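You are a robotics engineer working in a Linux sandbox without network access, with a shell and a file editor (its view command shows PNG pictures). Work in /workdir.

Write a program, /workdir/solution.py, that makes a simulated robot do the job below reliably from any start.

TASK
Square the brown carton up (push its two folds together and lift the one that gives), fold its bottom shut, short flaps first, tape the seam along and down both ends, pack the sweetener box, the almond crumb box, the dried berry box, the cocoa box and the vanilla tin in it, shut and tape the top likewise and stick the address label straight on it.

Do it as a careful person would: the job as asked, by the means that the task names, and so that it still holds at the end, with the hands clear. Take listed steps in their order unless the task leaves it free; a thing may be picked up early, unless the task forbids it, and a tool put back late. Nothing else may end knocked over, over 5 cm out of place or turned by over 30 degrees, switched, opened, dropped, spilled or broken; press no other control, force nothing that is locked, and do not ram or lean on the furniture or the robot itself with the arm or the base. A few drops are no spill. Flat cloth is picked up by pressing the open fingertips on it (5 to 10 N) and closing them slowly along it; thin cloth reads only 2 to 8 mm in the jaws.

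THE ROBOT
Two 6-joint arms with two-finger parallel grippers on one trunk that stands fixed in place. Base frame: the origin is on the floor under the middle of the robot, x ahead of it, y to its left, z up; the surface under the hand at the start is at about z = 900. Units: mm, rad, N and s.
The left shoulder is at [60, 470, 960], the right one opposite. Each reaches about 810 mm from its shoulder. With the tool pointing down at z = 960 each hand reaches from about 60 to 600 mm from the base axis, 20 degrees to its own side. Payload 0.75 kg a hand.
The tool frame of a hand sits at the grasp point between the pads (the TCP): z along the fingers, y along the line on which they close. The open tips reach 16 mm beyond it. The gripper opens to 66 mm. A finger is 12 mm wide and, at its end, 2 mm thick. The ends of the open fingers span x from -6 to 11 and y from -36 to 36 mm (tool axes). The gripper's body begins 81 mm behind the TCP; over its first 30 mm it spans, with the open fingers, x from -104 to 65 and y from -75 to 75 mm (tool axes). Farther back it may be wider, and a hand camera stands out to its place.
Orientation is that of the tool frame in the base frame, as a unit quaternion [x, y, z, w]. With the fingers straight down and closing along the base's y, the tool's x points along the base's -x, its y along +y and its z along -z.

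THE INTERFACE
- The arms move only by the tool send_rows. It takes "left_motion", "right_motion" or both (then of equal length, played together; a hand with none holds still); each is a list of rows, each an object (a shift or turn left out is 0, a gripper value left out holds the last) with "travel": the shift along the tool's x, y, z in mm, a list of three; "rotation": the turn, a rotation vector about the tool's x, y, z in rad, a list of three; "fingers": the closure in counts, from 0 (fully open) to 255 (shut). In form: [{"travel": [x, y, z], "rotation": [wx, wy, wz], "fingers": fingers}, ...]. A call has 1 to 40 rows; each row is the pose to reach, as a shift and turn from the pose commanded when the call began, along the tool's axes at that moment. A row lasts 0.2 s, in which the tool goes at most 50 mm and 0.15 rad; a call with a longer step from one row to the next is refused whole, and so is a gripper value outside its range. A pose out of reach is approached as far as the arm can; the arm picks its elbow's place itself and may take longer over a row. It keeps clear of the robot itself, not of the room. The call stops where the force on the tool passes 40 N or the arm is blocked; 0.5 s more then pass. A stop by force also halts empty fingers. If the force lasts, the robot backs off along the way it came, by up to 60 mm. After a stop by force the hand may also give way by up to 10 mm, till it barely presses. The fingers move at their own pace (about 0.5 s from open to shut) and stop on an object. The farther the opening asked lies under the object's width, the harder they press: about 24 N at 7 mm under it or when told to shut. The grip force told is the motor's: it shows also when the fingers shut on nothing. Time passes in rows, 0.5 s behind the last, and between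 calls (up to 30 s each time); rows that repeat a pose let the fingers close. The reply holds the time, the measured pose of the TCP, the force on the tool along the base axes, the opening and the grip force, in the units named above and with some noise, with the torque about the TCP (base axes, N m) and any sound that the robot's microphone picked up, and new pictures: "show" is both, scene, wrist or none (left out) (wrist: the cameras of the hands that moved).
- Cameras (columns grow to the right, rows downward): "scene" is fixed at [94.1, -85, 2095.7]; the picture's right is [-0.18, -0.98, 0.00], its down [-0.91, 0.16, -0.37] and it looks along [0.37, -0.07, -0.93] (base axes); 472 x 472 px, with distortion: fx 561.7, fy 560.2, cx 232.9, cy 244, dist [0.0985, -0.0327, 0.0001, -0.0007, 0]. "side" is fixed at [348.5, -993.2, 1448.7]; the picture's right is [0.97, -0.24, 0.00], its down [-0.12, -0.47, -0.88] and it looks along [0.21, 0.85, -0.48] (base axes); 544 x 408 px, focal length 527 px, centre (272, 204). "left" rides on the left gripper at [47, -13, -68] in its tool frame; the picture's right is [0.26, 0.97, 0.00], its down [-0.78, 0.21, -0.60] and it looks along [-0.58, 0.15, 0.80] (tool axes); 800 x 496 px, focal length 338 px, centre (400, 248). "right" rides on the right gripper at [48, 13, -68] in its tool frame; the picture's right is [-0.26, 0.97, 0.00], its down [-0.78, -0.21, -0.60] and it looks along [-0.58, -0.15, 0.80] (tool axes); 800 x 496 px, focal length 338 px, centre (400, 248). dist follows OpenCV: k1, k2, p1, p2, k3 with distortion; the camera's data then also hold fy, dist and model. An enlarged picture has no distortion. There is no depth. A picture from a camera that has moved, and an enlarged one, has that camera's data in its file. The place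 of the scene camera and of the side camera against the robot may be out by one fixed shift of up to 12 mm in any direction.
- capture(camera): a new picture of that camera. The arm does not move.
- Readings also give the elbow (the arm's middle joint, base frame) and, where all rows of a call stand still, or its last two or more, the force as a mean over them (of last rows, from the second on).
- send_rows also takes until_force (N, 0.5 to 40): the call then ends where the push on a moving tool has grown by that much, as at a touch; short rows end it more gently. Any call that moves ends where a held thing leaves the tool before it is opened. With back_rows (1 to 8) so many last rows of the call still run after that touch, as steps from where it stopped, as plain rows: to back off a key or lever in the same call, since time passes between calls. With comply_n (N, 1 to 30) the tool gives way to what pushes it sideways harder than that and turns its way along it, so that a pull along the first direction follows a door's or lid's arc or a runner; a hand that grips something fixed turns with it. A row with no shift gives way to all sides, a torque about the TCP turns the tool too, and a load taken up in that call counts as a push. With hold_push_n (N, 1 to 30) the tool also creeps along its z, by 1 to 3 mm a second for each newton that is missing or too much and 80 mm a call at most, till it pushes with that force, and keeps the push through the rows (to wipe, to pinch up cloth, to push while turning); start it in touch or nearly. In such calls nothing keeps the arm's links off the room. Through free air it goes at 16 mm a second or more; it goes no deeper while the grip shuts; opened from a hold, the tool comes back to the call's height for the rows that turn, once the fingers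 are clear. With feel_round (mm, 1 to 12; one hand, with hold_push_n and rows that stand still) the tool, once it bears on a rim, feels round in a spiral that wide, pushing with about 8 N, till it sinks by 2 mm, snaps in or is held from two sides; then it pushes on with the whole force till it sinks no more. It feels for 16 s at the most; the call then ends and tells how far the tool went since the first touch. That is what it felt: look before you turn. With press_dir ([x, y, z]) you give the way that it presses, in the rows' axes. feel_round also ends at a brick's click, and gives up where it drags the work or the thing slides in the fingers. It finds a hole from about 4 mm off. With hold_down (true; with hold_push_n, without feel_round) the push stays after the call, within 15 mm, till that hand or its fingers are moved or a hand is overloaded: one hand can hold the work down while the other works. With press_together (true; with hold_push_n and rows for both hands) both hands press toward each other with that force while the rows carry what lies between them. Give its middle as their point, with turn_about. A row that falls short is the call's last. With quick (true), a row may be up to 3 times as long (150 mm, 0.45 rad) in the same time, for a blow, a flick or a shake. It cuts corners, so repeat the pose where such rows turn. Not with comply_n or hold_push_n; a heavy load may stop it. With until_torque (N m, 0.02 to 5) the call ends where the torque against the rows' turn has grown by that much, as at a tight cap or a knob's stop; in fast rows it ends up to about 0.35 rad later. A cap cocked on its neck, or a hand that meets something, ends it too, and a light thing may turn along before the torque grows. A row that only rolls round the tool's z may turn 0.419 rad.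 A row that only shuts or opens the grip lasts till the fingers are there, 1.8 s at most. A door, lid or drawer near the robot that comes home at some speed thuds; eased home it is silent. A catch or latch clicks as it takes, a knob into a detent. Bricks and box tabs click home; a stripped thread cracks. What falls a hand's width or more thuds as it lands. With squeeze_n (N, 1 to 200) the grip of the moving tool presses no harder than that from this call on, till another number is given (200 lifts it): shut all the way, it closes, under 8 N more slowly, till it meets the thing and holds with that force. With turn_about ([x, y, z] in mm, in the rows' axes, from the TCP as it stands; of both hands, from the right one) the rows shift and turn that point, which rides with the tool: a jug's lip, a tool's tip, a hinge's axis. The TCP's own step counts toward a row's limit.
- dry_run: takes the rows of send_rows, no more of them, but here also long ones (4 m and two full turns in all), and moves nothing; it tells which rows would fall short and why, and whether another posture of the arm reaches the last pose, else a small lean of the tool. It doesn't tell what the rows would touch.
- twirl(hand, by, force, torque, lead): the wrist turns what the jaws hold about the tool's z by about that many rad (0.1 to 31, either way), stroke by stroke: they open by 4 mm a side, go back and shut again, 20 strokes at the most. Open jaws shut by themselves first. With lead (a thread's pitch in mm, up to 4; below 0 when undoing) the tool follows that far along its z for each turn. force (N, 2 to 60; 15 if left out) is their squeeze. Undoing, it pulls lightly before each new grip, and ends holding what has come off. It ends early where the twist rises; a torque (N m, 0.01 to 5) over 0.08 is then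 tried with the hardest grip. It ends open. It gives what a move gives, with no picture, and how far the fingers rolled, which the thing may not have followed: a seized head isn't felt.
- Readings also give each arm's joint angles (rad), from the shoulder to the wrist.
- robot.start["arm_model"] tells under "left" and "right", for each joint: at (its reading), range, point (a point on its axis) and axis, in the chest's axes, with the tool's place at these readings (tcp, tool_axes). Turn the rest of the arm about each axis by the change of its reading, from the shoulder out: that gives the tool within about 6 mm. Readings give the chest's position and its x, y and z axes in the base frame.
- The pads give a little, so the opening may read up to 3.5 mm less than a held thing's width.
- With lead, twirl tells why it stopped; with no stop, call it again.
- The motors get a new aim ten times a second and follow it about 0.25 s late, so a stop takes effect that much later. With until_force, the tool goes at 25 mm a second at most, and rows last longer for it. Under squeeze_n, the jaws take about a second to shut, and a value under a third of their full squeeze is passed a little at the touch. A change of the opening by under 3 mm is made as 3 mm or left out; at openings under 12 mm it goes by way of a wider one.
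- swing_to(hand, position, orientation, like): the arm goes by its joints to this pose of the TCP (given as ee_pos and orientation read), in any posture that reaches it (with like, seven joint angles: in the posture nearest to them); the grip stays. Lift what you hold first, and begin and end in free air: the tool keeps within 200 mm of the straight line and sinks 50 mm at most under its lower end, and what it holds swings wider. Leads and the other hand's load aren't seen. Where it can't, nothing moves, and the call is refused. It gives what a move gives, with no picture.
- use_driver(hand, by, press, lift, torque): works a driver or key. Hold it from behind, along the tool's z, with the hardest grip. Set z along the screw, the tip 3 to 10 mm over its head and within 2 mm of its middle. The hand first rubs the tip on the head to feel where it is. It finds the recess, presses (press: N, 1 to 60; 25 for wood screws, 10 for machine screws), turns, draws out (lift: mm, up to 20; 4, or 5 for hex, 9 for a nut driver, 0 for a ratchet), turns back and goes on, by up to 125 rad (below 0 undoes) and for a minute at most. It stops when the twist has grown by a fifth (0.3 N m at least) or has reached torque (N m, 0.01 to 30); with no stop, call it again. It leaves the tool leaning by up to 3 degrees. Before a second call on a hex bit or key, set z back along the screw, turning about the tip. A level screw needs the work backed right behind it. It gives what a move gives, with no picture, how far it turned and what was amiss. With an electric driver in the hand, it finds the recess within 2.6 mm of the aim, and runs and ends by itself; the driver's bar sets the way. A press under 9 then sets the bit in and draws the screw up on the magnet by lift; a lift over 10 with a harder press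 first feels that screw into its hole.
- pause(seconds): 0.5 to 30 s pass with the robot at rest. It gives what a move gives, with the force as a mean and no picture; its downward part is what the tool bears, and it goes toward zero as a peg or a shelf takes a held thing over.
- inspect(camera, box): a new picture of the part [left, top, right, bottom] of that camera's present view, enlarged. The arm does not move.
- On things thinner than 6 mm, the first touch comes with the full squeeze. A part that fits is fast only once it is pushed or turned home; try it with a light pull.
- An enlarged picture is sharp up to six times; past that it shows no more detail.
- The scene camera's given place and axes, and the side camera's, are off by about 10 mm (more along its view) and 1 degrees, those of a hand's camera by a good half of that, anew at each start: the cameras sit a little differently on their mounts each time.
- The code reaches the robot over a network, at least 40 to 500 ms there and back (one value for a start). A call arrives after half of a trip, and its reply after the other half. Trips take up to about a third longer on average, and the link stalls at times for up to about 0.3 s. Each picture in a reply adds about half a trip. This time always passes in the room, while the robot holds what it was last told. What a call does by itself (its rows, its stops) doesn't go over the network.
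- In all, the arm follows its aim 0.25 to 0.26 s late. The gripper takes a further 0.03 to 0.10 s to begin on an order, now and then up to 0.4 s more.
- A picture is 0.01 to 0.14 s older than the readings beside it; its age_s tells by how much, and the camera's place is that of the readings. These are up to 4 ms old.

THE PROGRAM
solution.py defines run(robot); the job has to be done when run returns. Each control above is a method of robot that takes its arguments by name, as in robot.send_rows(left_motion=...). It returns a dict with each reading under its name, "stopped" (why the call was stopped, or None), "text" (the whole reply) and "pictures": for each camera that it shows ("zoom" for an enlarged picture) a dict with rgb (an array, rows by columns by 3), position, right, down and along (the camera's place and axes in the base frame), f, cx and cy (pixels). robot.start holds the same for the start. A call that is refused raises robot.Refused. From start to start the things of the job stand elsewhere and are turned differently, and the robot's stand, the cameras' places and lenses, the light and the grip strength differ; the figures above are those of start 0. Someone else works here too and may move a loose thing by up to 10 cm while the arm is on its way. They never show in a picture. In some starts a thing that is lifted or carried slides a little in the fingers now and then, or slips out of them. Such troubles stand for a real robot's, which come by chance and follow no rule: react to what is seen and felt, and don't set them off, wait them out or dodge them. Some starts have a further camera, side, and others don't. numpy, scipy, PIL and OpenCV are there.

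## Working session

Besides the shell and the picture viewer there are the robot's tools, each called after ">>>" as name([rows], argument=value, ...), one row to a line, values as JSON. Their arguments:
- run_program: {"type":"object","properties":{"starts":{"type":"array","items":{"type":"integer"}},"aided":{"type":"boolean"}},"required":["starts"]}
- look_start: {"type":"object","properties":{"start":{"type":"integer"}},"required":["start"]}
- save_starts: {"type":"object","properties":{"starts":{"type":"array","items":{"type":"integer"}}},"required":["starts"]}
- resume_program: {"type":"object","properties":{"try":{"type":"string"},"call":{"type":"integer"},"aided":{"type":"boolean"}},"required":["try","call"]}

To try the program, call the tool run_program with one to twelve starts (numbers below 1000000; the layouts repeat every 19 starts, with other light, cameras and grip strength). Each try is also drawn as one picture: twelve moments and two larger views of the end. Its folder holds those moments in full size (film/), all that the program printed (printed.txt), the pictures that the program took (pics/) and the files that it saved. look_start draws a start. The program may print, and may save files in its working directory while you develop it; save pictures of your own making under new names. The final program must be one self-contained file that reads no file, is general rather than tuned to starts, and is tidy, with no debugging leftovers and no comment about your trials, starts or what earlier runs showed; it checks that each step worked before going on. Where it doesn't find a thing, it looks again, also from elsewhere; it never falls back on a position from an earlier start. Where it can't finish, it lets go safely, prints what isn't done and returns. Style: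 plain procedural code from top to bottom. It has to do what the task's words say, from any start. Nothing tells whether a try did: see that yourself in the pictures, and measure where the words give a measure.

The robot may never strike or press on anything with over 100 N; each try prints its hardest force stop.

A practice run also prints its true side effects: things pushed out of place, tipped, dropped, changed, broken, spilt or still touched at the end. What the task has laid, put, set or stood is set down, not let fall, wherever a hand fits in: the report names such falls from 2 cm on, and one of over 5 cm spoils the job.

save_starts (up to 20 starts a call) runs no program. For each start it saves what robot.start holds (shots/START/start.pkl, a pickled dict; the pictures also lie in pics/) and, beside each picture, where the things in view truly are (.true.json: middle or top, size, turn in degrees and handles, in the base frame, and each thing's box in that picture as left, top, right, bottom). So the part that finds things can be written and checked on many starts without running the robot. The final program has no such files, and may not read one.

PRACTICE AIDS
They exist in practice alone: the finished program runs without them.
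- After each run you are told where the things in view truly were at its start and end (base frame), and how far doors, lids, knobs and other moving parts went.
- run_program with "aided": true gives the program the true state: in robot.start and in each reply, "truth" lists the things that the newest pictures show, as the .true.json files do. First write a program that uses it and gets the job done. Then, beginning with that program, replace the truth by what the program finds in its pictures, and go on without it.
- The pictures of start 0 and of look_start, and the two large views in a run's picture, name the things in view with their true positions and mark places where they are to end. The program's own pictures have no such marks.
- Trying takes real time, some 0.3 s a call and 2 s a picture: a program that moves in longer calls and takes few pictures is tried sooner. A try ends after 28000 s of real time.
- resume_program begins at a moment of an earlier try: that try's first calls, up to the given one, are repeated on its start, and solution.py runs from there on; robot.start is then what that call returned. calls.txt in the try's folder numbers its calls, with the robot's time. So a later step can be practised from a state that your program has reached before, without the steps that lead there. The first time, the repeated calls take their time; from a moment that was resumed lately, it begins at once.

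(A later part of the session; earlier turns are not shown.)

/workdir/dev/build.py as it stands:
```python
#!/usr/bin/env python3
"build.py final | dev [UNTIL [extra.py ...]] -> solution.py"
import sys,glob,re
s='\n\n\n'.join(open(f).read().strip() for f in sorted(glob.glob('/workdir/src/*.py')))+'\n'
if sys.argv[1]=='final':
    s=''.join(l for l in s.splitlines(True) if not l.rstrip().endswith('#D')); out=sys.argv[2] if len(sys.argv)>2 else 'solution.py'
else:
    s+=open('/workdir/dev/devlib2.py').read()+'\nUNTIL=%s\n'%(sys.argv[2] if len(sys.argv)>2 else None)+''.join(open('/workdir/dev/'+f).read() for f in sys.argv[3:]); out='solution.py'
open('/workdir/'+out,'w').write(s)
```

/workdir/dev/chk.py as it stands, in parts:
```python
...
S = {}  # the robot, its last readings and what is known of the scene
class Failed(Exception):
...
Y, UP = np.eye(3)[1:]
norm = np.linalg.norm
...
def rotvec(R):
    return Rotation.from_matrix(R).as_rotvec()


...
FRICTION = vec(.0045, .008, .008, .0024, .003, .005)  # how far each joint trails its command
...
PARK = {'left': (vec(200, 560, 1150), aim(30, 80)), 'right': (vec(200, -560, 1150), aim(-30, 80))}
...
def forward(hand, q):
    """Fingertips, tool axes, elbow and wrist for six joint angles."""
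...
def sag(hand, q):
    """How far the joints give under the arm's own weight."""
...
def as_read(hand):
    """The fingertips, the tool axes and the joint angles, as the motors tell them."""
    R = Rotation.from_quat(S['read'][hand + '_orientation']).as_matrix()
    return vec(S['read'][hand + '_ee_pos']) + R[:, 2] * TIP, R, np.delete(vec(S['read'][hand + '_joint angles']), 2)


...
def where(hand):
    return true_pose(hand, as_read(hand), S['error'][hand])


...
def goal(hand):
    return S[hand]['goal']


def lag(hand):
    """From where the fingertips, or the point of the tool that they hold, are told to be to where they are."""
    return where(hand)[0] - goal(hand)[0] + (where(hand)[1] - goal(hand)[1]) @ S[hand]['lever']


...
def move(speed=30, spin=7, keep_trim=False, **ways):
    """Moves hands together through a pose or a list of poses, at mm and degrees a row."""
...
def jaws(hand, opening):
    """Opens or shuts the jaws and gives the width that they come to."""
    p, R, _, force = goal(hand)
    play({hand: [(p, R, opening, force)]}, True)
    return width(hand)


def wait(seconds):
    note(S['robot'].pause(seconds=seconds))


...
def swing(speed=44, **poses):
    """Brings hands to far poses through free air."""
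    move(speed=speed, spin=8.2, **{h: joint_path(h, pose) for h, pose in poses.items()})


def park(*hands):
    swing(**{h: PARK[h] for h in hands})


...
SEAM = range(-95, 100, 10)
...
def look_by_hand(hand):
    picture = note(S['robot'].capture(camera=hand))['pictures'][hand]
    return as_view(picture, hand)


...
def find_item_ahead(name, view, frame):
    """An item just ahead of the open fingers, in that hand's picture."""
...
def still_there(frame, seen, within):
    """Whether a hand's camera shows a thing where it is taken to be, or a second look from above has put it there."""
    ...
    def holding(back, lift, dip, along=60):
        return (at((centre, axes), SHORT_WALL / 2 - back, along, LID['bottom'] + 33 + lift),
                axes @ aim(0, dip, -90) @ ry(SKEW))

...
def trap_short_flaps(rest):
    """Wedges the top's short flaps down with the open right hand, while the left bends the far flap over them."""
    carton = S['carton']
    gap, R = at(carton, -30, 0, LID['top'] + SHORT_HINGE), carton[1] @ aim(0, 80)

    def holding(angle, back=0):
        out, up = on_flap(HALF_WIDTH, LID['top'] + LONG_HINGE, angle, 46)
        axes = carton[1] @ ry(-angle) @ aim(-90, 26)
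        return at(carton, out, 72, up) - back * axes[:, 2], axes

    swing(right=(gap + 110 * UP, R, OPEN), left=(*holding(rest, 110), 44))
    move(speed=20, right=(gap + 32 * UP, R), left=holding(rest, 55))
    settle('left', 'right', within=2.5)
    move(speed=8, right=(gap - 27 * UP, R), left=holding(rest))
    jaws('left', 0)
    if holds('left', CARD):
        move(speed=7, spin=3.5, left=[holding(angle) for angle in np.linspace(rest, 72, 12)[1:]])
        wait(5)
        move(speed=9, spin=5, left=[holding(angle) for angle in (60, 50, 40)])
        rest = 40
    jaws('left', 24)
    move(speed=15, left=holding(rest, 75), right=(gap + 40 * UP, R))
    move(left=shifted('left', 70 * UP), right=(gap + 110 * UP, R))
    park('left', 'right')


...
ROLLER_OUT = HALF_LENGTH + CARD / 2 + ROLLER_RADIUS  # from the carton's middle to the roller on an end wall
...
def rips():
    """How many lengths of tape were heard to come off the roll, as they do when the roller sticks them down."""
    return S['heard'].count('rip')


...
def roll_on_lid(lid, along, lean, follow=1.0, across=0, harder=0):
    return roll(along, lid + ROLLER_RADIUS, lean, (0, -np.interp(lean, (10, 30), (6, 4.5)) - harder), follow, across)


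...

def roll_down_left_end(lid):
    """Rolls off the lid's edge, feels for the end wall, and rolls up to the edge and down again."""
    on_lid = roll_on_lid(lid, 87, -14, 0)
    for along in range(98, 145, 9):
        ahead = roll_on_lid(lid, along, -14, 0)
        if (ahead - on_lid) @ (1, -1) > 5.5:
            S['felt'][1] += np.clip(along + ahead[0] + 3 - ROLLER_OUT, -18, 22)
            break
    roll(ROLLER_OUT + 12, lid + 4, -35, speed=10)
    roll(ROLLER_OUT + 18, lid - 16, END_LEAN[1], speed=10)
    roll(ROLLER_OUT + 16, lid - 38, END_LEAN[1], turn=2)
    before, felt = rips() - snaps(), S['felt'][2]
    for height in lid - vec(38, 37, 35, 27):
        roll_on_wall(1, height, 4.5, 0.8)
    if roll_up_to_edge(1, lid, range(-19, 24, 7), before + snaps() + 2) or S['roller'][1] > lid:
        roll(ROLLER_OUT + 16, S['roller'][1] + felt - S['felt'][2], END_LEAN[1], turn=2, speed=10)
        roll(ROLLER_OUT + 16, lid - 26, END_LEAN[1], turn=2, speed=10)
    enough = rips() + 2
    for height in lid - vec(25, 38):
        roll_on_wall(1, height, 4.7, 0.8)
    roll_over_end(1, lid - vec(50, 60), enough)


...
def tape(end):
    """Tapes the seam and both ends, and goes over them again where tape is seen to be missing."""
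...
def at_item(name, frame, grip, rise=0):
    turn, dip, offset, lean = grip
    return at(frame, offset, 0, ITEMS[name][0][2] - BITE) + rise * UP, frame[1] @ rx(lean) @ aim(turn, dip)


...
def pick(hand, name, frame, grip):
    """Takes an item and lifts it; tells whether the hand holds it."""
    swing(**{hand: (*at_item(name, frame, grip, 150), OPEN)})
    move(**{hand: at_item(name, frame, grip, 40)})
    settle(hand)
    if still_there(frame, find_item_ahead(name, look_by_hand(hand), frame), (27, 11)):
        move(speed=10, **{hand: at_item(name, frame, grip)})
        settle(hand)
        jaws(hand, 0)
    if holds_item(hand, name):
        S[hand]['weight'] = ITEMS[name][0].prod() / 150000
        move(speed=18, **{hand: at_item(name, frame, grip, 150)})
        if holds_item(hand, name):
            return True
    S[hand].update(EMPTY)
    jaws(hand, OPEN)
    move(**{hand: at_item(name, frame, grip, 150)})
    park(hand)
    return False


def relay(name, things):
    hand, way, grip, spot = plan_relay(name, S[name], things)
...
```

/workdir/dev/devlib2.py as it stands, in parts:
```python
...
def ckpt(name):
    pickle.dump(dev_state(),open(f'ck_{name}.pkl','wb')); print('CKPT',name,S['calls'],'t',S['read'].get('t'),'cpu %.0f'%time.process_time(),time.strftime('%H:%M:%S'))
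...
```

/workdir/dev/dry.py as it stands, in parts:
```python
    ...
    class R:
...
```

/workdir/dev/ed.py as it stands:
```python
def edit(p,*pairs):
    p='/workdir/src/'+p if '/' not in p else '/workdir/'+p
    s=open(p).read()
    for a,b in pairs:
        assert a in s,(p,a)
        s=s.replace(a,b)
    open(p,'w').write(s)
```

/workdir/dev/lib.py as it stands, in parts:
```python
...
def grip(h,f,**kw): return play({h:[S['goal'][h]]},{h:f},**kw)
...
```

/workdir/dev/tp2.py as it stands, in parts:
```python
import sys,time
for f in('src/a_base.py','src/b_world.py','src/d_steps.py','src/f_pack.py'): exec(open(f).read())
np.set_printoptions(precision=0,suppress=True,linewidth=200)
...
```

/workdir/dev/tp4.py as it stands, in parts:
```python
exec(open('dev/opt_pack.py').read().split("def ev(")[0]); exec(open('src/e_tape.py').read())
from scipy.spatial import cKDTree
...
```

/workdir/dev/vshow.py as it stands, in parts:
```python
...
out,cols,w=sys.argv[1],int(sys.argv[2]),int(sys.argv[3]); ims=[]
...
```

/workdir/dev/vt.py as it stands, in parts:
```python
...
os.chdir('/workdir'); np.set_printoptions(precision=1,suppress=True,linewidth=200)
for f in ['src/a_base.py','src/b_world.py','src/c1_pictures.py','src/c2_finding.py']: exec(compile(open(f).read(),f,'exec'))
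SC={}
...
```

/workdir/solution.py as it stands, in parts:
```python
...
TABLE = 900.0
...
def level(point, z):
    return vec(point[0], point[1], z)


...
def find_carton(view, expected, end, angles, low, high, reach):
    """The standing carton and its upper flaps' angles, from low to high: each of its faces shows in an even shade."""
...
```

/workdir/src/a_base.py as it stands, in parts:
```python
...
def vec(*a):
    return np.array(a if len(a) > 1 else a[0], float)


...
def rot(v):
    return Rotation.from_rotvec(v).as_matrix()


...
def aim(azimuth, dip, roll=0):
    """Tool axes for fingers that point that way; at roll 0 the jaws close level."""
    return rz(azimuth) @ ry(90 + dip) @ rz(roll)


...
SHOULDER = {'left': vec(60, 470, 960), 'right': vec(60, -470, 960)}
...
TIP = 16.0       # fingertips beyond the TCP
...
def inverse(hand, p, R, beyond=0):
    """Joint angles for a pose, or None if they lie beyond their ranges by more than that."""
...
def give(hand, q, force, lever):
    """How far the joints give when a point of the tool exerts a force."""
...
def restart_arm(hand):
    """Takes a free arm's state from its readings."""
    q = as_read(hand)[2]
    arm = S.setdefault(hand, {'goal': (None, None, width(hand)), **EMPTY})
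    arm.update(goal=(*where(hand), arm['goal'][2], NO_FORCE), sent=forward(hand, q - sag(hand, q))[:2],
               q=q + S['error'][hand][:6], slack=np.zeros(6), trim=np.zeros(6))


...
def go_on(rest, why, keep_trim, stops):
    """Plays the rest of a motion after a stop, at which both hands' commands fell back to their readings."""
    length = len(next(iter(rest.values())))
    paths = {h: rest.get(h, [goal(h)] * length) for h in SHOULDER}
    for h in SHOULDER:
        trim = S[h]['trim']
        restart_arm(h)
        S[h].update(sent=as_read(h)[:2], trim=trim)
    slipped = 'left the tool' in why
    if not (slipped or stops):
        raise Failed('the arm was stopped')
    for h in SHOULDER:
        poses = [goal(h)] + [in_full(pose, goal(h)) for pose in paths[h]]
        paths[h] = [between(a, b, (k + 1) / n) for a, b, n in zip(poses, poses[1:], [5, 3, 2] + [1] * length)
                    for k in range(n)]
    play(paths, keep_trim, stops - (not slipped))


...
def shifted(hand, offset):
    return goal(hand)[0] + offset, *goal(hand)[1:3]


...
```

```bash
cd /workdir && cp -r src src_bak_0535 && python3 - <<'E'
exec(open('dev/ed.py').read())
edit('a_base.py',
("""def park(*hands):
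    swing(**{h: PARK[h] for h in hands})
""",
'''def take_bearings(hand):
    """Works out from its readings what a free arm was last told, as a stop may leave that in doubt."""
    wait(0.5)
    q = as_read(hand)[2]
    S[hand]['sent'] = forward(hand, q - sag(hand, q) + FRICTION * S[hand]['slack'])[:2]


def park(*hands):
    swing(**{h: PARK[h] for h in hands})
    for h in hands:
        if norm(lag(h)) > 11 or np.degrees(norm(rotvec(where(h)[1].T @ goal(h)[1]))) > 3:
            take_bearings(h)
'''))
edit('f_pack.py',
("""    move(**{hand: at_item(name, frame, grip, 150)})
    park(hand)
    return False
""","""    move(**{hand: at_item(name, frame, grip, 150)})
    park(hand)
    if tried:
        take_bearings(hand)
    return False
"""),
("""    if still_there(frame, find_item_ahead(name, look_by_hand(hand), frame), (27, 11)):
""","""    tried = still_there(frame, find_item_ahead(name, look_by_hand(hand), frame), (27, 11))
    if tried:
"""))
edit('d_steps.py',
('''    """Wedges the top's short flaps down with the open right hand, while the left bends the far flap over them."""
''','''    """Wedges the top's short flaps down with the open right hand, while the left bends the far flap over them.

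    The flaps can catch the wedge like barbs, so the fingers shut before they are drawn out.
    """
'''),
("""    jaws('left', 24)
    move(speed=15, left=holding(rest, 75), right=(gap + 40 * UP, R))
""","""    jaws('right', 14)
    move(speed=10, right=(gap + 5 * UP, R))
    jaws('left', 24)
    move(speed=15, left=holding(rest, 75), right=(gap + 40 * UP, R))
"""))
edit('e_tape.py',
('''def roll_down_left_end(lid):
    """Rolls off the lid's edge, feels for the end wall, and rolls up to the edge and down again."""
    on_lid = roll_on_lid(lid, 87, -14, 0)
    for along in range(98, 145, 9):
        ahead = roll_on_lid(lid, along, -14, 0)
        if (ahead - on_lid) @ (1, -1) > 5.5:
            S['felt'][1] += np.clip(along + ahead[0] + 3 - ROLLER_OUT, -18, 22)
            break
    ckpt('edge')  #D
''','''def roll_off_lid(lid, bare):
    """Rolls on until the roller drops off the left edge, and goes back if the last part isn't heard to take tape."""
    before, on_lid = rips(), roll_on_lid(lid, 87, -14, 0)
    for along in range(98, 145, 9):
        ahead = roll_on_lid(lid, along, -14, 0)
        if (ahead - on_lid) @ (1, -1) > 5.5:
            S['felt'][1] += np.clip(along + ahead[0] + 3 - ROLLER_OUT, -18, 22)
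            return
        for across in (-8, 8):
            if rips() == before and SEAM[-1] in bare and along < 125:
                for place in (along - 28, along - 2):
                    roll_on_lid(lid, place, -14, 0, across, 1.3)


def roll_down_left_end(lid):
    """Feels for the left end wall, and rolls up to the edge and down again."""
    ckpt('edge')  #D
'''),
("""        roll_down_left_end(lid)
""","""        roll_off_lid(lid, bare)
        roll_down_left_end(lid)
"""))
E
sed -i 's/for across in (-8, 8):/for across in (8, -8):/' src/e_tape.py
diff -r src src_bak_0535 | grep -c '^[<>]'; python3 dev/build.py final dev/chk.py; awk 'length>122{print NR": "$0}' dev/chk.py; python3 dev/build.py dev; (for s in 0 3 5; do SEED=$s timeout 100 python3 dev/dry.py $s 2>&1 | tail -3 | cut -c1-200 & done; wait)
R=runs; python3 dev/vshow.py pics/m.png 5 310 $R/094_start76/pics/872_zoom.png $R/094_start77/pics/821_zoom.png $R/094_start80/pics/971_zoom.png $R/094_start82/pics/898_zoom.png $R/094_start83/pics/893_zoom.png $R/094_start84/pics/813_zoom.png $R/094_start85/pics/827_zoom.png $R/094_start86/pics/892_zoom.png $R/094_start87/pics/923_zoom.png $R/094_start76/pics/919_zoom.png $R/094_start77/pics/865_zoom.png $R/094_start80/pics/999_zoom.png $R/094_start82/pics/948_zoom.png $R/094_start83/pics/940_zoom.png $R/094_start84/pics/859_zoom.png $R/094_start85/pics/873_zoom.png $R/094_start86/pics/939_zoom.png $R/094_start87/pics/970_zoom.png
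```

```text
39
1138:         return find_carton(view, (level(centre, TABLE), S['carton'][1]), end, angles, low, np.minimum(high, 93), min(reach, 160))
2243:             picks.append((abs(grip[0]) / 2 - grip[1] / 6 - grip[2] / 7 + abs(grip[3]) / 3 - min(room, 14), hand, way, grip))
5 [(16, 2)] 530 calls 1736s ok reading_at_tou/lboard=-5 lift_off/lboard=-1 reading_at_tou/rtable=2 roll/Gleft40=17 roll/Gleft60=9 roll/Gleft80=10 roll/Gleft100=19 roll/Gleft120=21 roll/Gleft140=21 wit
3 [(16, 2)] 545 calls 1781s ok reading_at_tou/lboard=-5 lift_off/lboard=-1 reading_at_tou/rtable=2 crease_short_f/rlean=8 hold_far_flap/llean=8 roll/Gleft40=16 roll/Gleft60=9 roll/Gleft80=10 roll/Glef
0 [(16, 2)] 546 calls 1781s ok reading_at_tou/lboard=-5 lift_off/lboard=-1 reading_at_tou/rtable=2 crease_short_f/rlean=8 hold_far_flap/llean=8 roll/Gleft40=16 roll/Gleft60=9 roll/Gleft80=10 roll/Glef
```

View /workdir/pics/m.png

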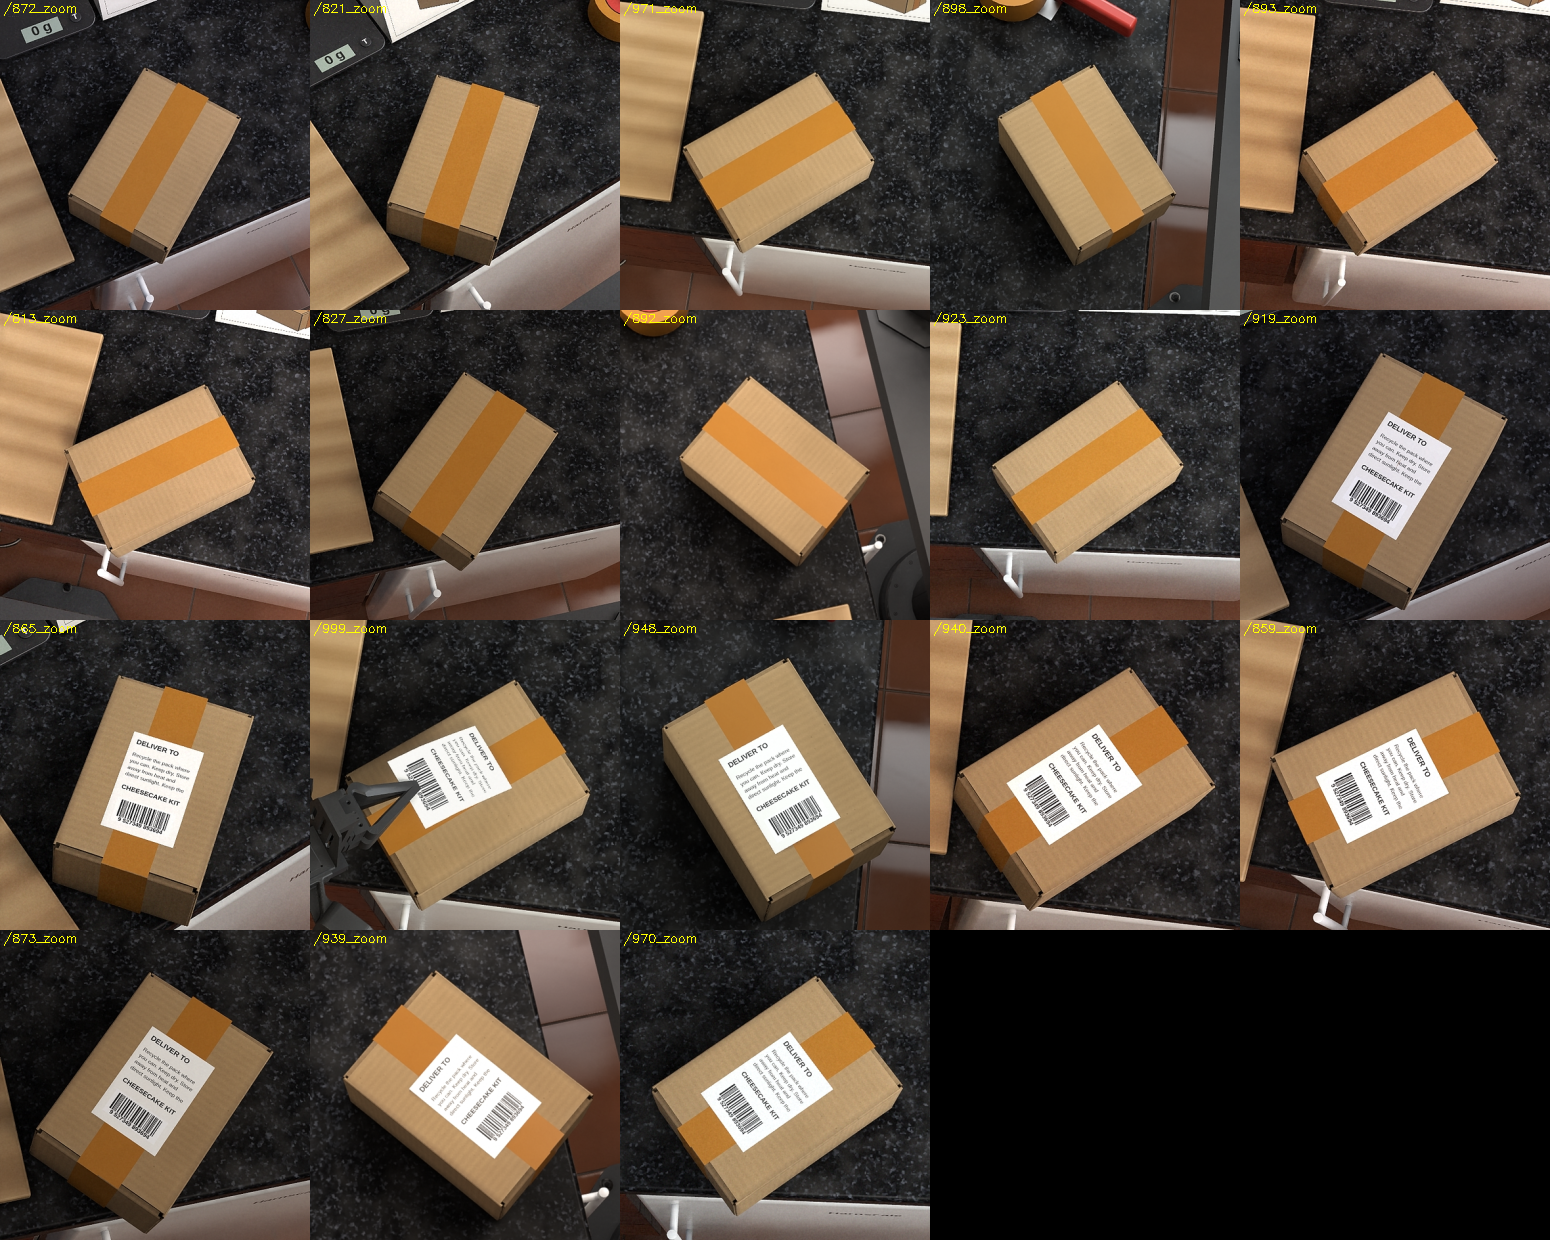

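```bash
cd /workdir && python3 - <<'E'
exec(open('dev/ed.py').read())
edit('a_base.py',
("""    for h in hands:
        if norm(lag(h)) > 11 or np.degrees(norm(rotvec(where(h)[1].T @ goal(h)[1]))) > 3:
            take_bearings(h)
""","""    for h in SHOULDER:
        askew = np.degrees(norm(rotvec(where(h)[1].T @ goal(h)[1])))
        if norm(goal(h)[0] - PARK[h][0]) < 1 and (norm(lag(h)) > 11 or askew > 3):
            take_bearings(h)
"""))
edit('c3_seeing.py',
("""        return find_carton(view, (level(centre, TABLE), S['carton'][1]), end, angles, low, np.minimum(high, 93), min(reach, 160))
""","""        expected = level(centre, TABLE), S['carton'][1]
        return find_carton(view, expected, end, angles, low, np.minimum(high, 93), min(reach, 160))
"""))
edit('f_pack.py',
("""            picks.append((abs(grip[0]) / 2 - grip[1] / 6 - grip[2] / 7 + abs(grip[3]) / 3 - min(room, 14), hand, way, grip))
""","""            awkward = abs(grip[0]) / 2 - grip[1] / 6 - grip[2] / 7 + abs(grip[3]) / 3
            picks.append((awkward - min(room, 14), hand, way, grip))
"""))
E
python3 dev/build.py dev; (for s in 0 3 7; do SEED=$s timeout 100 python3 dev/dry.py $s 2>&1 | tail -1 | cut -c1-80 & done; wait)
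python3 dev/build.py final && cp solution.py dev/final_v2.py && diff dev/final_v1.py solution.py; python3 -m pyflakes solution.py 2>&1 | head -3; python3 - <<'E'
# offline check of the re-sync: a stand-in arm whose real command differs from the assumed one
import sys; sys.path.insert(0,'/workdir')
from solution import *
import solution as s
class Arm:
    def __init__(a):
        a.cmd={h:PARK[h] for h in SHOULDER}
    def read(a):
        r={'text':'','stopped':None}
        for h in SHOULDER:
            q=inverse(h,*a.cmd[h]); q=q+sag(h,q); p,R=forward(h,q)[:2]
            r.update({h+'_ee_pos':p-R[:,2]*TIP,h+'_orientation':Rotation.from_matrix(R).as_quat(),h+'_joint angles':np.insert(q,2,0),h+'_grip_width':66})
        return r
    def pause(a,seconds): print('  pause'); return a.read()
    def send_rows(a,**m):
        for k,rows in m.items():
            h=k[:-7]; p,R=a.cmd[h]; R2=R@rot(rows[-1]['rotation']); a.cmd[h]=(p-R[:,2]*TIP+R@vec(rows[-1]['travel'])+R2[:,2]*TIP,R2)
        return a.read()
a=Arm(); S.update(robot=a,read=a.read(),heard=[]); S.setdefault('error',{'left':np.zeros(9),'right':np.zeros(9)})
for h in SHOULDER: restart_arm(h)
far=(vec(610,70,977),aim(0,42))
swing(left=far); print('in step',lag('left').round())
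S['left']['sent']=as_read('left')[:2]; move(left=shifted('left',5*UP)); print('out of step',lag('left').round())
park('left'); print('parked',lag('left').round()); swing(left=far); print('after',lag('left').round())
E
```

```text
7 [(16, 2)] 544 calls 1774s ok reading_at_tou/lboard=-5 lift_off/lboard=-1 readi
3 [(16, 2)] 546 calls 1781s ok reading_at_tou/lboard=-5 lift_off/lboard=-1 readi
0 [(16, 2)] 546 calls 1781s ok reading_at_tou/lboard=-5 lift_off/lboard=-1 readi
447a448,454
> def take_bearings(hand):
>     """Works out from its readings what a free arm was last told, as a stop may leave that in doubt."""
>     wait(0.5)
>     q = as_read(hand)[2]
>     S[hand]['sent'] = forward(hand, q - sag(hand, q) + FRICTION * S[hand]['slack'])[:2]
> 
> 
449a457,460
>     for h in SHOULDER:
>         askew = np.degrees(norm(rotvec(where(h)[1].T @ goal(h)[1])))
>         if norm(goal(h)[0] - PARK[h][0]) < 1 and (norm(lag(h)) > 11 or askew > 3):
>             take_bearings(h)
1128c1139,1140
<         return find_carton(view, (level(centre, TABLE), S['carton'][1]), end, angles, low, np.minimum(high, 93), min(reach, 160))
---
>         expected = level(centre, TABLE), S['carton'][1]
>         return find_carton(view, expected, end, angles, low, np.minimum(high, 93), min(reach, 160))
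1768c1780,1783
<     """Wedges the top's short flaps down with the open right hand, while the left bends the far flap over them."""
---
>     """Wedges the top's short flaps down with the open right hand, while the left bends the far flap over them.
> 
>     The flaps can catch the wedge like barbs, so the fingers shut before they are drawn out.
>     """
1786a1802,1803
>     jaws('right', 14)
>     move(speed=10, right=(gap + 5 * UP, R))
1986,1988c2003,2005
< def roll_down_left_end(lid):
<     """Rolls off the lid's edge, feels for the end wall, and rolls up to the edge and down again."""
<     on_lid = roll_on_lid(lid, 87, -14, 0)
---
> def roll_off_lid(lid, bare):
>     """Rolls on until the roller drops off the left edge, and goes back if the last part isn't heard to take tape."""
>     before, on_lid = rips(), roll_on_lid(lid, 87, -14, 0)
1993c2010,2018
<             break
---
>             return
>         for across in (8, -8):
>             if rips() == before and SEAM[-1] in bare and along < 125:
>                 for place in (along - 28, along - 2):
>                     roll_on_lid(lid, place, -14, 0, across, 1.3)
> 
> 
> def roll_down_left_end(lid):
>     """Feels for the left end wall, and rolls up to the edge and down again."""
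2065a2091
>         roll_off_lid(lid, bare)
2219c2245,2246
<             picks.append((abs(grip[0]) / 2 - grip[1] / 6 - grip[2] / 7 + abs(grip[3]) / 3 - min(room, 14), hand, way, grip))
---
>             awkward = abs(grip[0]) / 2 - grip[1] / 6 - grip[2] / 7 + abs(grip[3]) / 3
>             picks.append((awkward - min(room, 14), hand, way, grip))
2241c2268,2269
<     if still_there(frame, find_item_ahead(name, look_by_hand(hand), frame), (27, 11)):
---
>     tried = still_there(frame, find_item_ahead(name, look_by_hand(hand), frame), (27, 11))
>     if tried:
2253a2282,2283
>     if tried:
>         take_bearings(hand)
python3.13: No module named pyflakes
in step [-0. -4. -2.]
out of step [-0. -3. 20.]
parked [-6.  3. -2.]
after [ 1. -4. 21.]
```

```bash
cd /workdir; grep -n "def go_on" -A45 src/a_base.py; grep -n "def park" -A45 src/*.py | head -120; grep -n "def take_bearings" -A22 src/*.py
```

```text
339:def go_on(rest, why, keep_trim, stops):
340-    """Plays the rest of a motion after a stop, at which both hands' commands fell back to their readings."""
341-    length = len(next(iter(rest.values())))
342-    paths = {h: rest.get(h, [goal(h)] * length) for h in SHOULDER}
343-    for h in SHOULDER:
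344-        trim = S[h]['trim']
345-        restart_arm(h)
346-        S[h].update(sent=as_read(h)[:2], trim=trim)
347-    slipped = 'left the tool' in why
348-    if not (slipped or stops):
349-        raise Failed('the arm was stopped')
350-    for h in SHOULDER:
351-        poses = [goal(h)] + [in_full(pose, goal(h)) for pose in paths[h]]
352-        paths[h] = [between(a, b, (k + 1) / n) for a, b, n in zip(poses, poses[1:], [5, 3, 2] + [1] * length)
353-                    for k in range(n)]
354-    play(paths, keep_trim, stops - (not slipped))
355-
356-
357-def move(speed=30, spin=7, keep_trim=False, **ways):
358-    """Moves hands together through a pose or a list of poses, at mm and degrees a row."""
359-    ways = {h: way if isinstance(way, list) else [way] for h, way in ways.items()}
360-    paths, last = {h: [] for h in ways}, {h: goal(h) for h in ways}
361-    for i in range(max(map(len, ways.values()))):
362-        to = {h: in_full(way[min(i, len(way) - 1)], last[h]) for h, way in ways.items()}
363-        n = max(rows_needed(last[h], to[h], speed, spin) for h in ways)
364-        for h in ways:
365-            paths[h] += [between(last[h], to[h], k / n) for k in range(1, n + 1)]
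366-        last = to
367-    play(paths, keep_trim)
368-
369-
370-def together(steps):
371-    """Each hand's list of poses, from steps that give a pose for each hand."""
372-    steps = list(steps)
373-    return {h: [step[h] for step in steps] for h in steps[0]}
374-
375-
376-def shifted(hand, offset):
377-    return goal(hand)[0] + offset, *goal(hand)[1:3]
378-
379-
380-def above(hand, pose, rise):
381-    """A pose that much higher, and nearer to the shoulder where the arm would be at full stretch."""
382-    p, R = pose[0] + rise * UP, pose[1]
383-    inward = unit((SHOULDER[hand] - p) * (1, 1, 0))
384-    while stretch(hand, p, R) > max(REACH - rise / 4, 560):
src/a_base.py:460:def park(*hands):
src/a_base.py-461-    swing(**{h: PARK[h] for h in hands})
src/a_base.py-462-    for h in SHOULDER:
src/a_base.py-463-        askew = np.degrees(norm(rotvec(where(h)[1].T @ goal(h)[1])))
src/a_base.py-464-        if norm(goal(h)[0] - PARK[h][0]) < 1 and (norm(lag(h)) > 11 or askew > 3):
src/a_base.py-465-            take_bearings(h)
src/a_base.py-466-
src/a_base.py-467-
src/a_base.py-468-def holds(hand, size):
src/a_base.py-469-    return size - 4.5 < width(hand) < size + 3 and width(hand) > 1
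src/a_base.py-470-
src/a_base.py:453:def take_bearings(hand):
src/a_base.py-454-    """Works out from its readings what a free arm was last told, as a stop may leave that in doubt."""
src/a_base.py-455-    wait(0.5)
src/a_base.py-456-    q = as_read(hand)[2]
src/a_base.py-457-    S[hand]['sent'] = forward(hand, q - sag(hand, q) + FRICTION * S[hand]['slack'])[:2]
src/a_base.py-458-
src/a_base.py-459-
src/a_base.py-460-def park(*hands):
src/a_base.py-461-    swing(**{h: PARK[h] for h in hands})
src/a_base.py-462-    for h in SHOULDER:
src/a_base.py-463-        askew = np.degrees(norm(rotvec(where(h)[1].T @ goal(h)[1])))
src/a_base.py-464-        if norm(goal(h)[0] - PARK[h][0]) < 1 and (norm(lag(h)) > 11 or askew > 3):
src/a_base.py-465-            take_bearings(h)
src/a_base.py-466-
src/a_base.py-467-
src/a_base.py-468-def holds(hand, size):
src/a_base.py-469-    return size - 4.5 < width(hand) < size + 3 and width(hand) > 1
src/a_base.py-470-
```

```bash
cd /workdir; sed -n 150,338p src/a_base.py; grep -n "take_bearings" src/*.py; grep -n "restart_arm" src/*.py
```

```text
    d = p - SHOULDER[hand]
    allowed = np.arccos(np.clip((d @ d + HAND**2 - REACH**2) / (2 * HAND * norm(d)), -1, 1))
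    return rot(unit(np.cross(R[:, 2], d)) * (np.arccos(R[:, 2] @ unit(d)) - allowed)) @ R


def sag(hand, q):
    """How far the joints give under the arm's own weight."""
    _, R, elbow, wrist = forward(hand, q)
    out = vec(np.cos(q[0]), MIRROR[hand] * np.sin(q[0]), 0)
    upper, fore = (elbow - SHOULDER[hand]) @ out / 300, (wrist - elbow) @ out / 300
    tool, moment = R[:, 2] @ out, np.cross(UP, R[:, 2])
    pitch_axis = R @ rz(-MIRROR[hand] * np.degrees(q[5]))[:, 1]
    return vec(0, .0164 * upper + .0097 * fore + .0047 * tool, .011 * fore - .002 * tool,
               .015 * MIRROR[hand] * moment @ unit(wrist - elbow), .005 * moment @ pitch_axis, 0)


def give(hand, q, force, lever):
    """How far the joints give when a point of the tool exerts a force."""
    def point(angles):
        tip, R = forward(hand, angles)[:2]
        return tip + R @ lever

    if not force.any():
        return 0
    return vec([(point(q + step) - point(q)) @ force for step in np.eye(6) * 1e-4]) / 1e-4 / STIFFNESS


# ---------------------------------------------------------------- clearance

def hand_points(hand, opening):
    """Points on the hand's surface (x, y, z from the fingertips, radius) in tool axes."""
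    points = []
    for side in (-1, 1):
        for back in (0, 12, 24, 36, 52, 68):
            wide, thick = 6 + .34 * back, 2 + .36 * back
            points += [(x, side * (opening / 2 + y), -back, 0)
                       for x in (-wide, 0, wide) for y in (0, thick)]
    points += [(x, y, z, 0) for x in (-22, 22) for y in range(-75, 76, 15) for z in (-94, -124)]
    points += [(x, y, z, 0) for x in (-104, -80, -55) for y in (-22, 0, 22) for z in (-114, -156)]
    points += [(55, 15 * MIRROR[hand], -92, 16), (35, 15 * MIRROR[hand], -102, 8)]
    return vec(points + [(0, 0, z, 35) for z in (-151, -181, -216)])


def block(centre, axes, size):
    return vec(centre), axes, vec(size) / 2


def distance(points, thing):
    centre, axes, half = thing
    d = np.abs((points[:, :3] - centre) @ axes) - half
    return (norm(np.maximum(d, 0), axis=1) + np.minimum(d.max(1), 0) - points[:, 3]).min()


def clearance(hand, p, R, opening, things):
    """The least distance between the hand in that pose and some blocks."""
    points = hand_points(hand, opening)
    points[:, :3] = p + points[:, :3] @ R.T
    return min((distance(points, t) for t in things), default=99.)


# ---------------------------------------------------------------- motion

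def note(reply):
    """Keeps the readings of a reply, and what was heard."""
    S['calls'] += 1  #D
    S['read'].update(reply)
    S['heard'] += [word.strip() for word in (reply.get('heard') or '').split(',') if word]
    dev_note(reply)  #D
    return reply


def as_read(hand):
    """The fingertips, the tool axes and the joint angles, as the motors tell them."""
    R = Rotation.from_quat(S['read'][hand + '_orientation']).as_matrix()
    return vec(S['read'][hand + '_ee_pos']) + R[:, 2] * TIP, R, np.delete(vec(S['read'][hand + '_joint angles']), 2)


def true_pose(hand, reading, error):
    """The pose for a reading, given by how much the six joints and the arm's base are off."""
    p, R, q = reading
    (read_p, read_R), (true_p, true_R) = forward(hand, q)[:2], forward(hand, q + error[:6])[:2]
    return p + true_p - read_p + error[6:], true_R @ read_R.T @ R


def where(hand):
    return true_pose(hand, as_read(hand), S['error'][hand])


def width(hand):
    return S['read'][hand + '_grip_width']


def goal(hand):
    return S[hand]['goal']


def lag(hand):
    """From where the fingertips, or the point of the tool that they hold, are told to be to where they are."""
    return where(hand)[0] - goal(hand)[0] + (where(hand)[1] - goal(hand)[1]) @ S[hand]['lever']


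def restart_arm(hand):
    """Takes a free arm's state from its readings."""
    q = as_read(hand)[2]
    arm = S.setdefault(hand, {'goal': (None, None, width(hand)), **EMPTY})
    arm.update(goal=(*where(hand), arm['goal'][2], NO_FORCE), sent=forward(hand, q - sag(hand, q))[:2],
               q=q + S['error'][hand][:6], slack=np.zeros(6), trim=np.zeros(6))


def in_full(pose, last):
    """A pose with the last opening and with no force, unless it gives them."""
    return (*pose, *(last[2], NO_FORCE)[len(pose) - 2:])


def between(a, b, t):
    """The pose at the share t of the way from a to b."""
    return (a[0] + (b[0] - a[0]) * t, a[1] @ rot(rotvec(a[1].T @ b[1]) * t),
            *(u + (v - u) * t for u, v in zip(a[2:], b[2:])))


def rows_needed(a, b, speed, spin):
    turn = np.degrees(norm(rotvec(a[1].T @ b[1])))
    harder = norm(b[3] - a[3]) if len(a) > 3 else 0
    return max(1, int(np.ceil(max(norm(b[0] - a[0]) / speed, turn / spin, harder / 1.5) - 1e-6)))


def commands(hand, path, keep_trim):
    """What to tell the arm so that it follows the path despite sag, friction and the force that it exerts."""
    arm, error, out = dict(S[hand]), S['error'][hand], []
    for pose in path:
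        p, R, opening, force = in_full(pose, arm['goal'])
        if not keep_trim:
            moved = norm(p - arm['goal'][0]) / 200 + norm(rotvec(R.T @ arm['goal'][1]))
            arm['trim'] = arm['trim'] * np.exp(-moved)
        R = within_reach(hand, p, R)
        aimed = p + arm['trim'][:3] - error[6:]
        q = inverse(hand, aimed, within_reach(hand, aimed, rot(arm['trim'][3:]) @ R), vec(.02, .02, .02, .1, .05, .11))
        if q is None or np.abs(q - arm['q']).max() > 1.2:
            dev_reach(hand, p, R, q, arm['q'])  #D
            raise Failed(f'the {hand} hand cannot reach {p.round()}')
        arm['slack'] = np.clip(arm['slack'] + 2 * (q - arm['q']) / FRICTION, -1, 1)
        arm['q'], arm['goal'] = q, (p, R, opening, force)
        told = (np.clip(q - error[:6], Q_LOW, Q_HIGH) - sag(hand, q) + FRICTION * arm['slack']
                + give(hand, q, force, arm['lever']) + give(hand, q, arm['weight'] * UP, arm['centre']))
        out.append((*forward(hand, told)[:2], opening))
    return out, arm


def row(start, pose):
    tcp, tcp0 = pose[0] - pose[1][:, 2] * TIP, start[0] - start[1][:, 2] * TIP
    return {'travel': ((tcp - tcp0) @ start[1]).tolist(),
            'rotation': rotvec(start[1].T @ pose[1]).tolist(),
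            'fingers': int(round(255 * (1 - np.clip(pose[2] / OPEN, 0, 1))))}


def play(paths, keep_trim=False, stops=3):
    """Runs equally long lists of poses, one for each moving hand. It goes on after so many stops."""
    planned = {h: commands(h, path, keep_trim) for h, path in paths.items()}
    dev_path(paths)  #D
    poses, places = {h: [(*S[h]['sent'], planned[h][0][0][2])] for h in paths}, []
    for place, step in enumerate(zip(*(planned[h][0] for h in paths))):
        n = max(rows_needed(poses[h][-1], pose, 46, 8.4) for h, pose in zip(paths, step))
        places += [place] * n
        for h, pose in zip(paths, step):
            last = poses[h][-1]
            poses[h] += [between(last, pose, k / n) for k in range(1, n + 1)]
    done, size = 0, int(np.ceil(len(places) / np.ceil(len(places) / 40)))
    while done < len(places):
        end = min(len(places), done + size)
        for h in paths:
            for k in range(done + 1, end + 1):
                if norm(rotvec(poses[h][done][1].T @ poses[h][k][1])) > 2.8:
                    end = min(end, k - 1)
        motion = {h + '_motion': [row(poses[h][done], pose) for pose in poses[h][done + 1:end + 1]]
                  for h in paths}
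        for h in paths:
            S[h] = {**planned[h][1], 'sent': poses[h][end][:2]}
        reply = note(S['robot'].send_rows(**motion))
        if reply.get('stopped'):
            found = re.search(r'row (\d+)', reply['stopped'])
            place = places[min(done + int(found[1]), end) - 1 if found else done]
            return go_on({h: path[place:] for h, path in paths.items()}, reply['stopped'], keep_trim, stops)
        if 'out of reach' in reply['text'] and any(norm(as_read(h)[0] - poses[h][end][0]) > 45 for h in paths):
            for h in paths:
                restart_arm(h)
            raise Failed('a pose was out of reach')
        done = end


src/a_base.py:453:def take_bearings(hand):
src/a_base.py:465:            take_bearings(h)
src/f_pack.py:177:        take_bearings(hand)
src/a_base.py:251:def restart_arm(hand):
src/a_base.py:334:                restart_arm(h)
src/a_base.py:345:        restart_arm(h)
src/z_run.py:16:    restart_arm(hand)
src/z_run.py:30:        restart_arm(hand)
```

```bash
cd /workdir; cp -r src src_bak_0537; sed -n 1,60p src/z_run.py; sed -n 150,185p src/f_pack.py; grep -n "^EMPTY" src/*.py; grep -n "^S = \|^S=" -A3 src/*.py
```

```text
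# ---------------------------------------------------------------- the job

STEPS = [('find the things', calibrate),
         ('square the carton up', square_up),
         ('fold the bottom shut', fold_bottom),
         ('tape the bottom', lambda: tape('bottom')),
         ('turn the carton over', open_top),
         *((f'pack the {name}', lambda name=name: pack(name)) for name in ITEMS),
         ('fold the top shut', fold_top),
         ('tape the top', lambda: tape('top')),
         ('stick the label on', stick_label)]


def let_go(hand):
    """Sets down what a hand carries, and takes the hand away."""
    restart_arm(hand)
    if S[hand]['weight']:
        lower_until_stopped(hand, 400, 12)
        S[hand].update(EMPTY)
    if norm(goal(hand)[0] - PARK[hand][0]) > 40:
        jaws(hand, width(hand) + 20)
        lift_off(hand, 130)
        park(hand)


def run(robot):
    S.update({'robot': robot, 'read': dict(robot.start), 'heard': [], 'left undone': []})
    note_cameras(robot.start['pictures'])
    for hand in SHOULDER:
        restart_arm(hand)
    dev_begin(robot)  #D
    for k, (what, step) in enumerate(STEPS):
        if k < S.get('step', 0): continue  #D
        try:
            step()
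            S['step'] = k + 1; ckpt(what.replace(' ', '_'))  #D
            if k == UNTIL: return  #D
        except OutOfTime: return print('! OUT OF TIME')  #D
        except (Failed, robot.Refused) as trouble:
            dev_failed(what, trouble)  #D
            print(f'Stopped: {trouble}.')
            S['left undone'] += [what for what, _ in STEPS[k:]]
            break
    print('Not done: ' + ', '.join(S['left undone']) if S['left undone'] else 'The carton is packed, taped and labelled.')
    for hand in SHOULDER:
        try:
            let_go(hand)
        except OutOfTime: return print('! OUT OF TIME')  #D
        except (Failed, robot.Refused) as trouble:
            print(f'The {hand} hand stays where it is: {trouble}.')

def holds_item(hand, name):
    return ITEMS[name][0].min() - 4.5 < width(hand) < OPEN - 2.5


def pick(hand, name, frame, grip):
    """Takes an item and lifts it; tells whether the hand holds it."""
    swing(**{hand: (*at_item(name, frame, grip, 150), OPEN)})
    move(**{hand: at_item(name, frame, grip, 40)})
    settle(hand)
    tried = still_there(frame, find_item_ahead(name, look_by_hand(hand), frame), (27, 11))
    if tried:
        move(speed=10, **{hand: at_item(name, frame, grip)})
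        settle(hand)
        jaws(hand, 0)
    rep(hand, 'pick ' + name); tell(name)  #D
    if holds_item(hand, name):
        S[hand]['weight'] = ITEMS[name][0].prod() / 150000
        move(speed=18, **{hand: at_item(name, frame, grip, 150)})
        tell(name, 'lifted')  #D
        if holds_item(hand, name):
            return True
    S[hand].update(EMPTY)
    jaws(hand, OPEN)
    move(**{hand: at_item(name, frame, grip, 150)})
    park(hand)
    if tried:
        take_bearings(hand)
    return False


def relay(name, things):
    hand, way, grip, spot = plan_relay(name, S[name], things)
    print('   relay', name, hand, grip, spot[0], round(heading(spot[1][:, 0])))  #D
    if not pick(hand, name, way, grip):
        return
src/a_base.py:108:EMPTY = {'lever': np.zeros(3), 'weight': 0, 'centre': np.zeros(3)}  # where a hand presses, and its load
src/a_base.py:16:S = {}  # the robot, its last readings and what is known of the scene
src/a_base.py-17-
src/a_base.py-18-
src/a_base.py-19-class Failed(Exception):
```

```bash
cd /workdir; python3 - <<'E'
exec(open('dev/ed.py').read())
edit('a_base.py',("""        S[h].update(sent=as_read(h)[:2], trim=trim)
    slipped""","""        S[h].update(sent=as_read(h)[:2], trim=trim)
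        S['in doubt'].add(h)
    slipped"""),
("""    q = as_read(hand)[2]
    S[hand]['sent'] = forward(hand, q - sag(hand, q) + FRICTION * S[hand]['slack'])[:2]
""","""    arm, q = S[hand], as_read(hand)[2]
    told = q - sag(hand, q) + FRICTION * arm['slack'] + give(hand, q, arm['weight'] * UP, arm['centre'])
    arm['sent'] = forward(hand, told)[:2]
    S['in doubt'].discard(hand)
"""),
("""        if norm(goal(h)[0] - PARK[h][0]) < 1 and (norm(lag(h)) > 11 or askew > 3):""",
"""        if norm(goal(h)[0] - PARK[h][0]) < 1 and (h in S['in doubt'] or norm(lag(h)) > 11 or askew > 3):"""))
edit('z_run.py',("'heard': [], 'left undone': []})","'heard': [], 'left undone': [], 'in doubt': set()})"))
E
grep -n "in doubt" src/*.py; grep -n "^def swing" -A32 src/a_base.py; python3 dev/build.py dev; (time SEED=0 timeout 100 python3 dev/dry.py 0) 2>&1 | tail -8
```

```text
src/a_base.py:347:        S['in doubt'].add(h)
src/a_base.py:455:    """Works out from its readings what a free arm was last told, as a stop may leave that in doubt."""
src/a_base.py:460:    S['in doubt'].discard(hand)
src/a_base.py:467:        if norm(goal(h)[0] - PARK[h][0]) < 1 and (h in S['in doubt'] or norm(lag(h)) > 11 or askew > 3):
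src/z_run.py:27:    S.update({'robot': robot, 'read': dict(robot.start), 'heard': [], 'left undone': [], 'in doubt': set()})
449:def swing(speed=44, **poses):
450-    """Brings hands to far poses through free air."""
451-    move(speed=speed, spin=8.2, **{h: joint_path(h, pose) for h, pose in poses.items()})
452-
453-
454-def take_bearings(hand):
455-    """Works out from its readings what a free arm was last told, as a stop may leave that in doubt."""
456-    wait(0.5)
457-    arm, q = S[hand], as_read(hand)[2]
458-    told = q - sag(hand, q) + FRICTION * arm['slack'] + give(hand, q, arm['weight'] * UP, arm['centre'])
459-    arm['sent'] = forward(hand, told)[:2]
460-    S['in doubt'].discard(hand)
461-
462-
463-def park(*hands):
464-    swing(**{h: PARK[h] for h in hands})
465-    for h in SHOULDER:
466-        askew = np.degrees(norm(rotvec(where(h)[1].T @ goal(h)[1])))
467-        if norm(goal(h)[0] - PARK[h][0]) < 1 and (h in S['in doubt'] or norm(lag(h)) > 11 or askew > 3):
468-            take_bearings(h)
469-
470-
471-def holds(hand, size):
472-    return size - 4.5 < width(hand) < size + 3 and width(hand) > 1
473-
0 [(16, 2)] 546 calls 1781s ok reading_at_tou/lboard=-5 lift_off/lboard=-1 reading_at_tou/rtable=2 crease_short_f/rlean=8 hold_far_flap/llean=8 roll/Gleft40=16 roll/Gleft60=9 roll/Gleft80=10 roll/Gleft100=18 roll/Gleft120=18 roll/Gleft140=20 withdraw_gun/Gleft120=21 splay_long_fla/llean=15 pick/lalmon=8 relay/llean=11 pick/rlean=10 peel_label/lfeeder=7

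real	0m14.174s
user	0m13.892s
sys	0m0.134s
```

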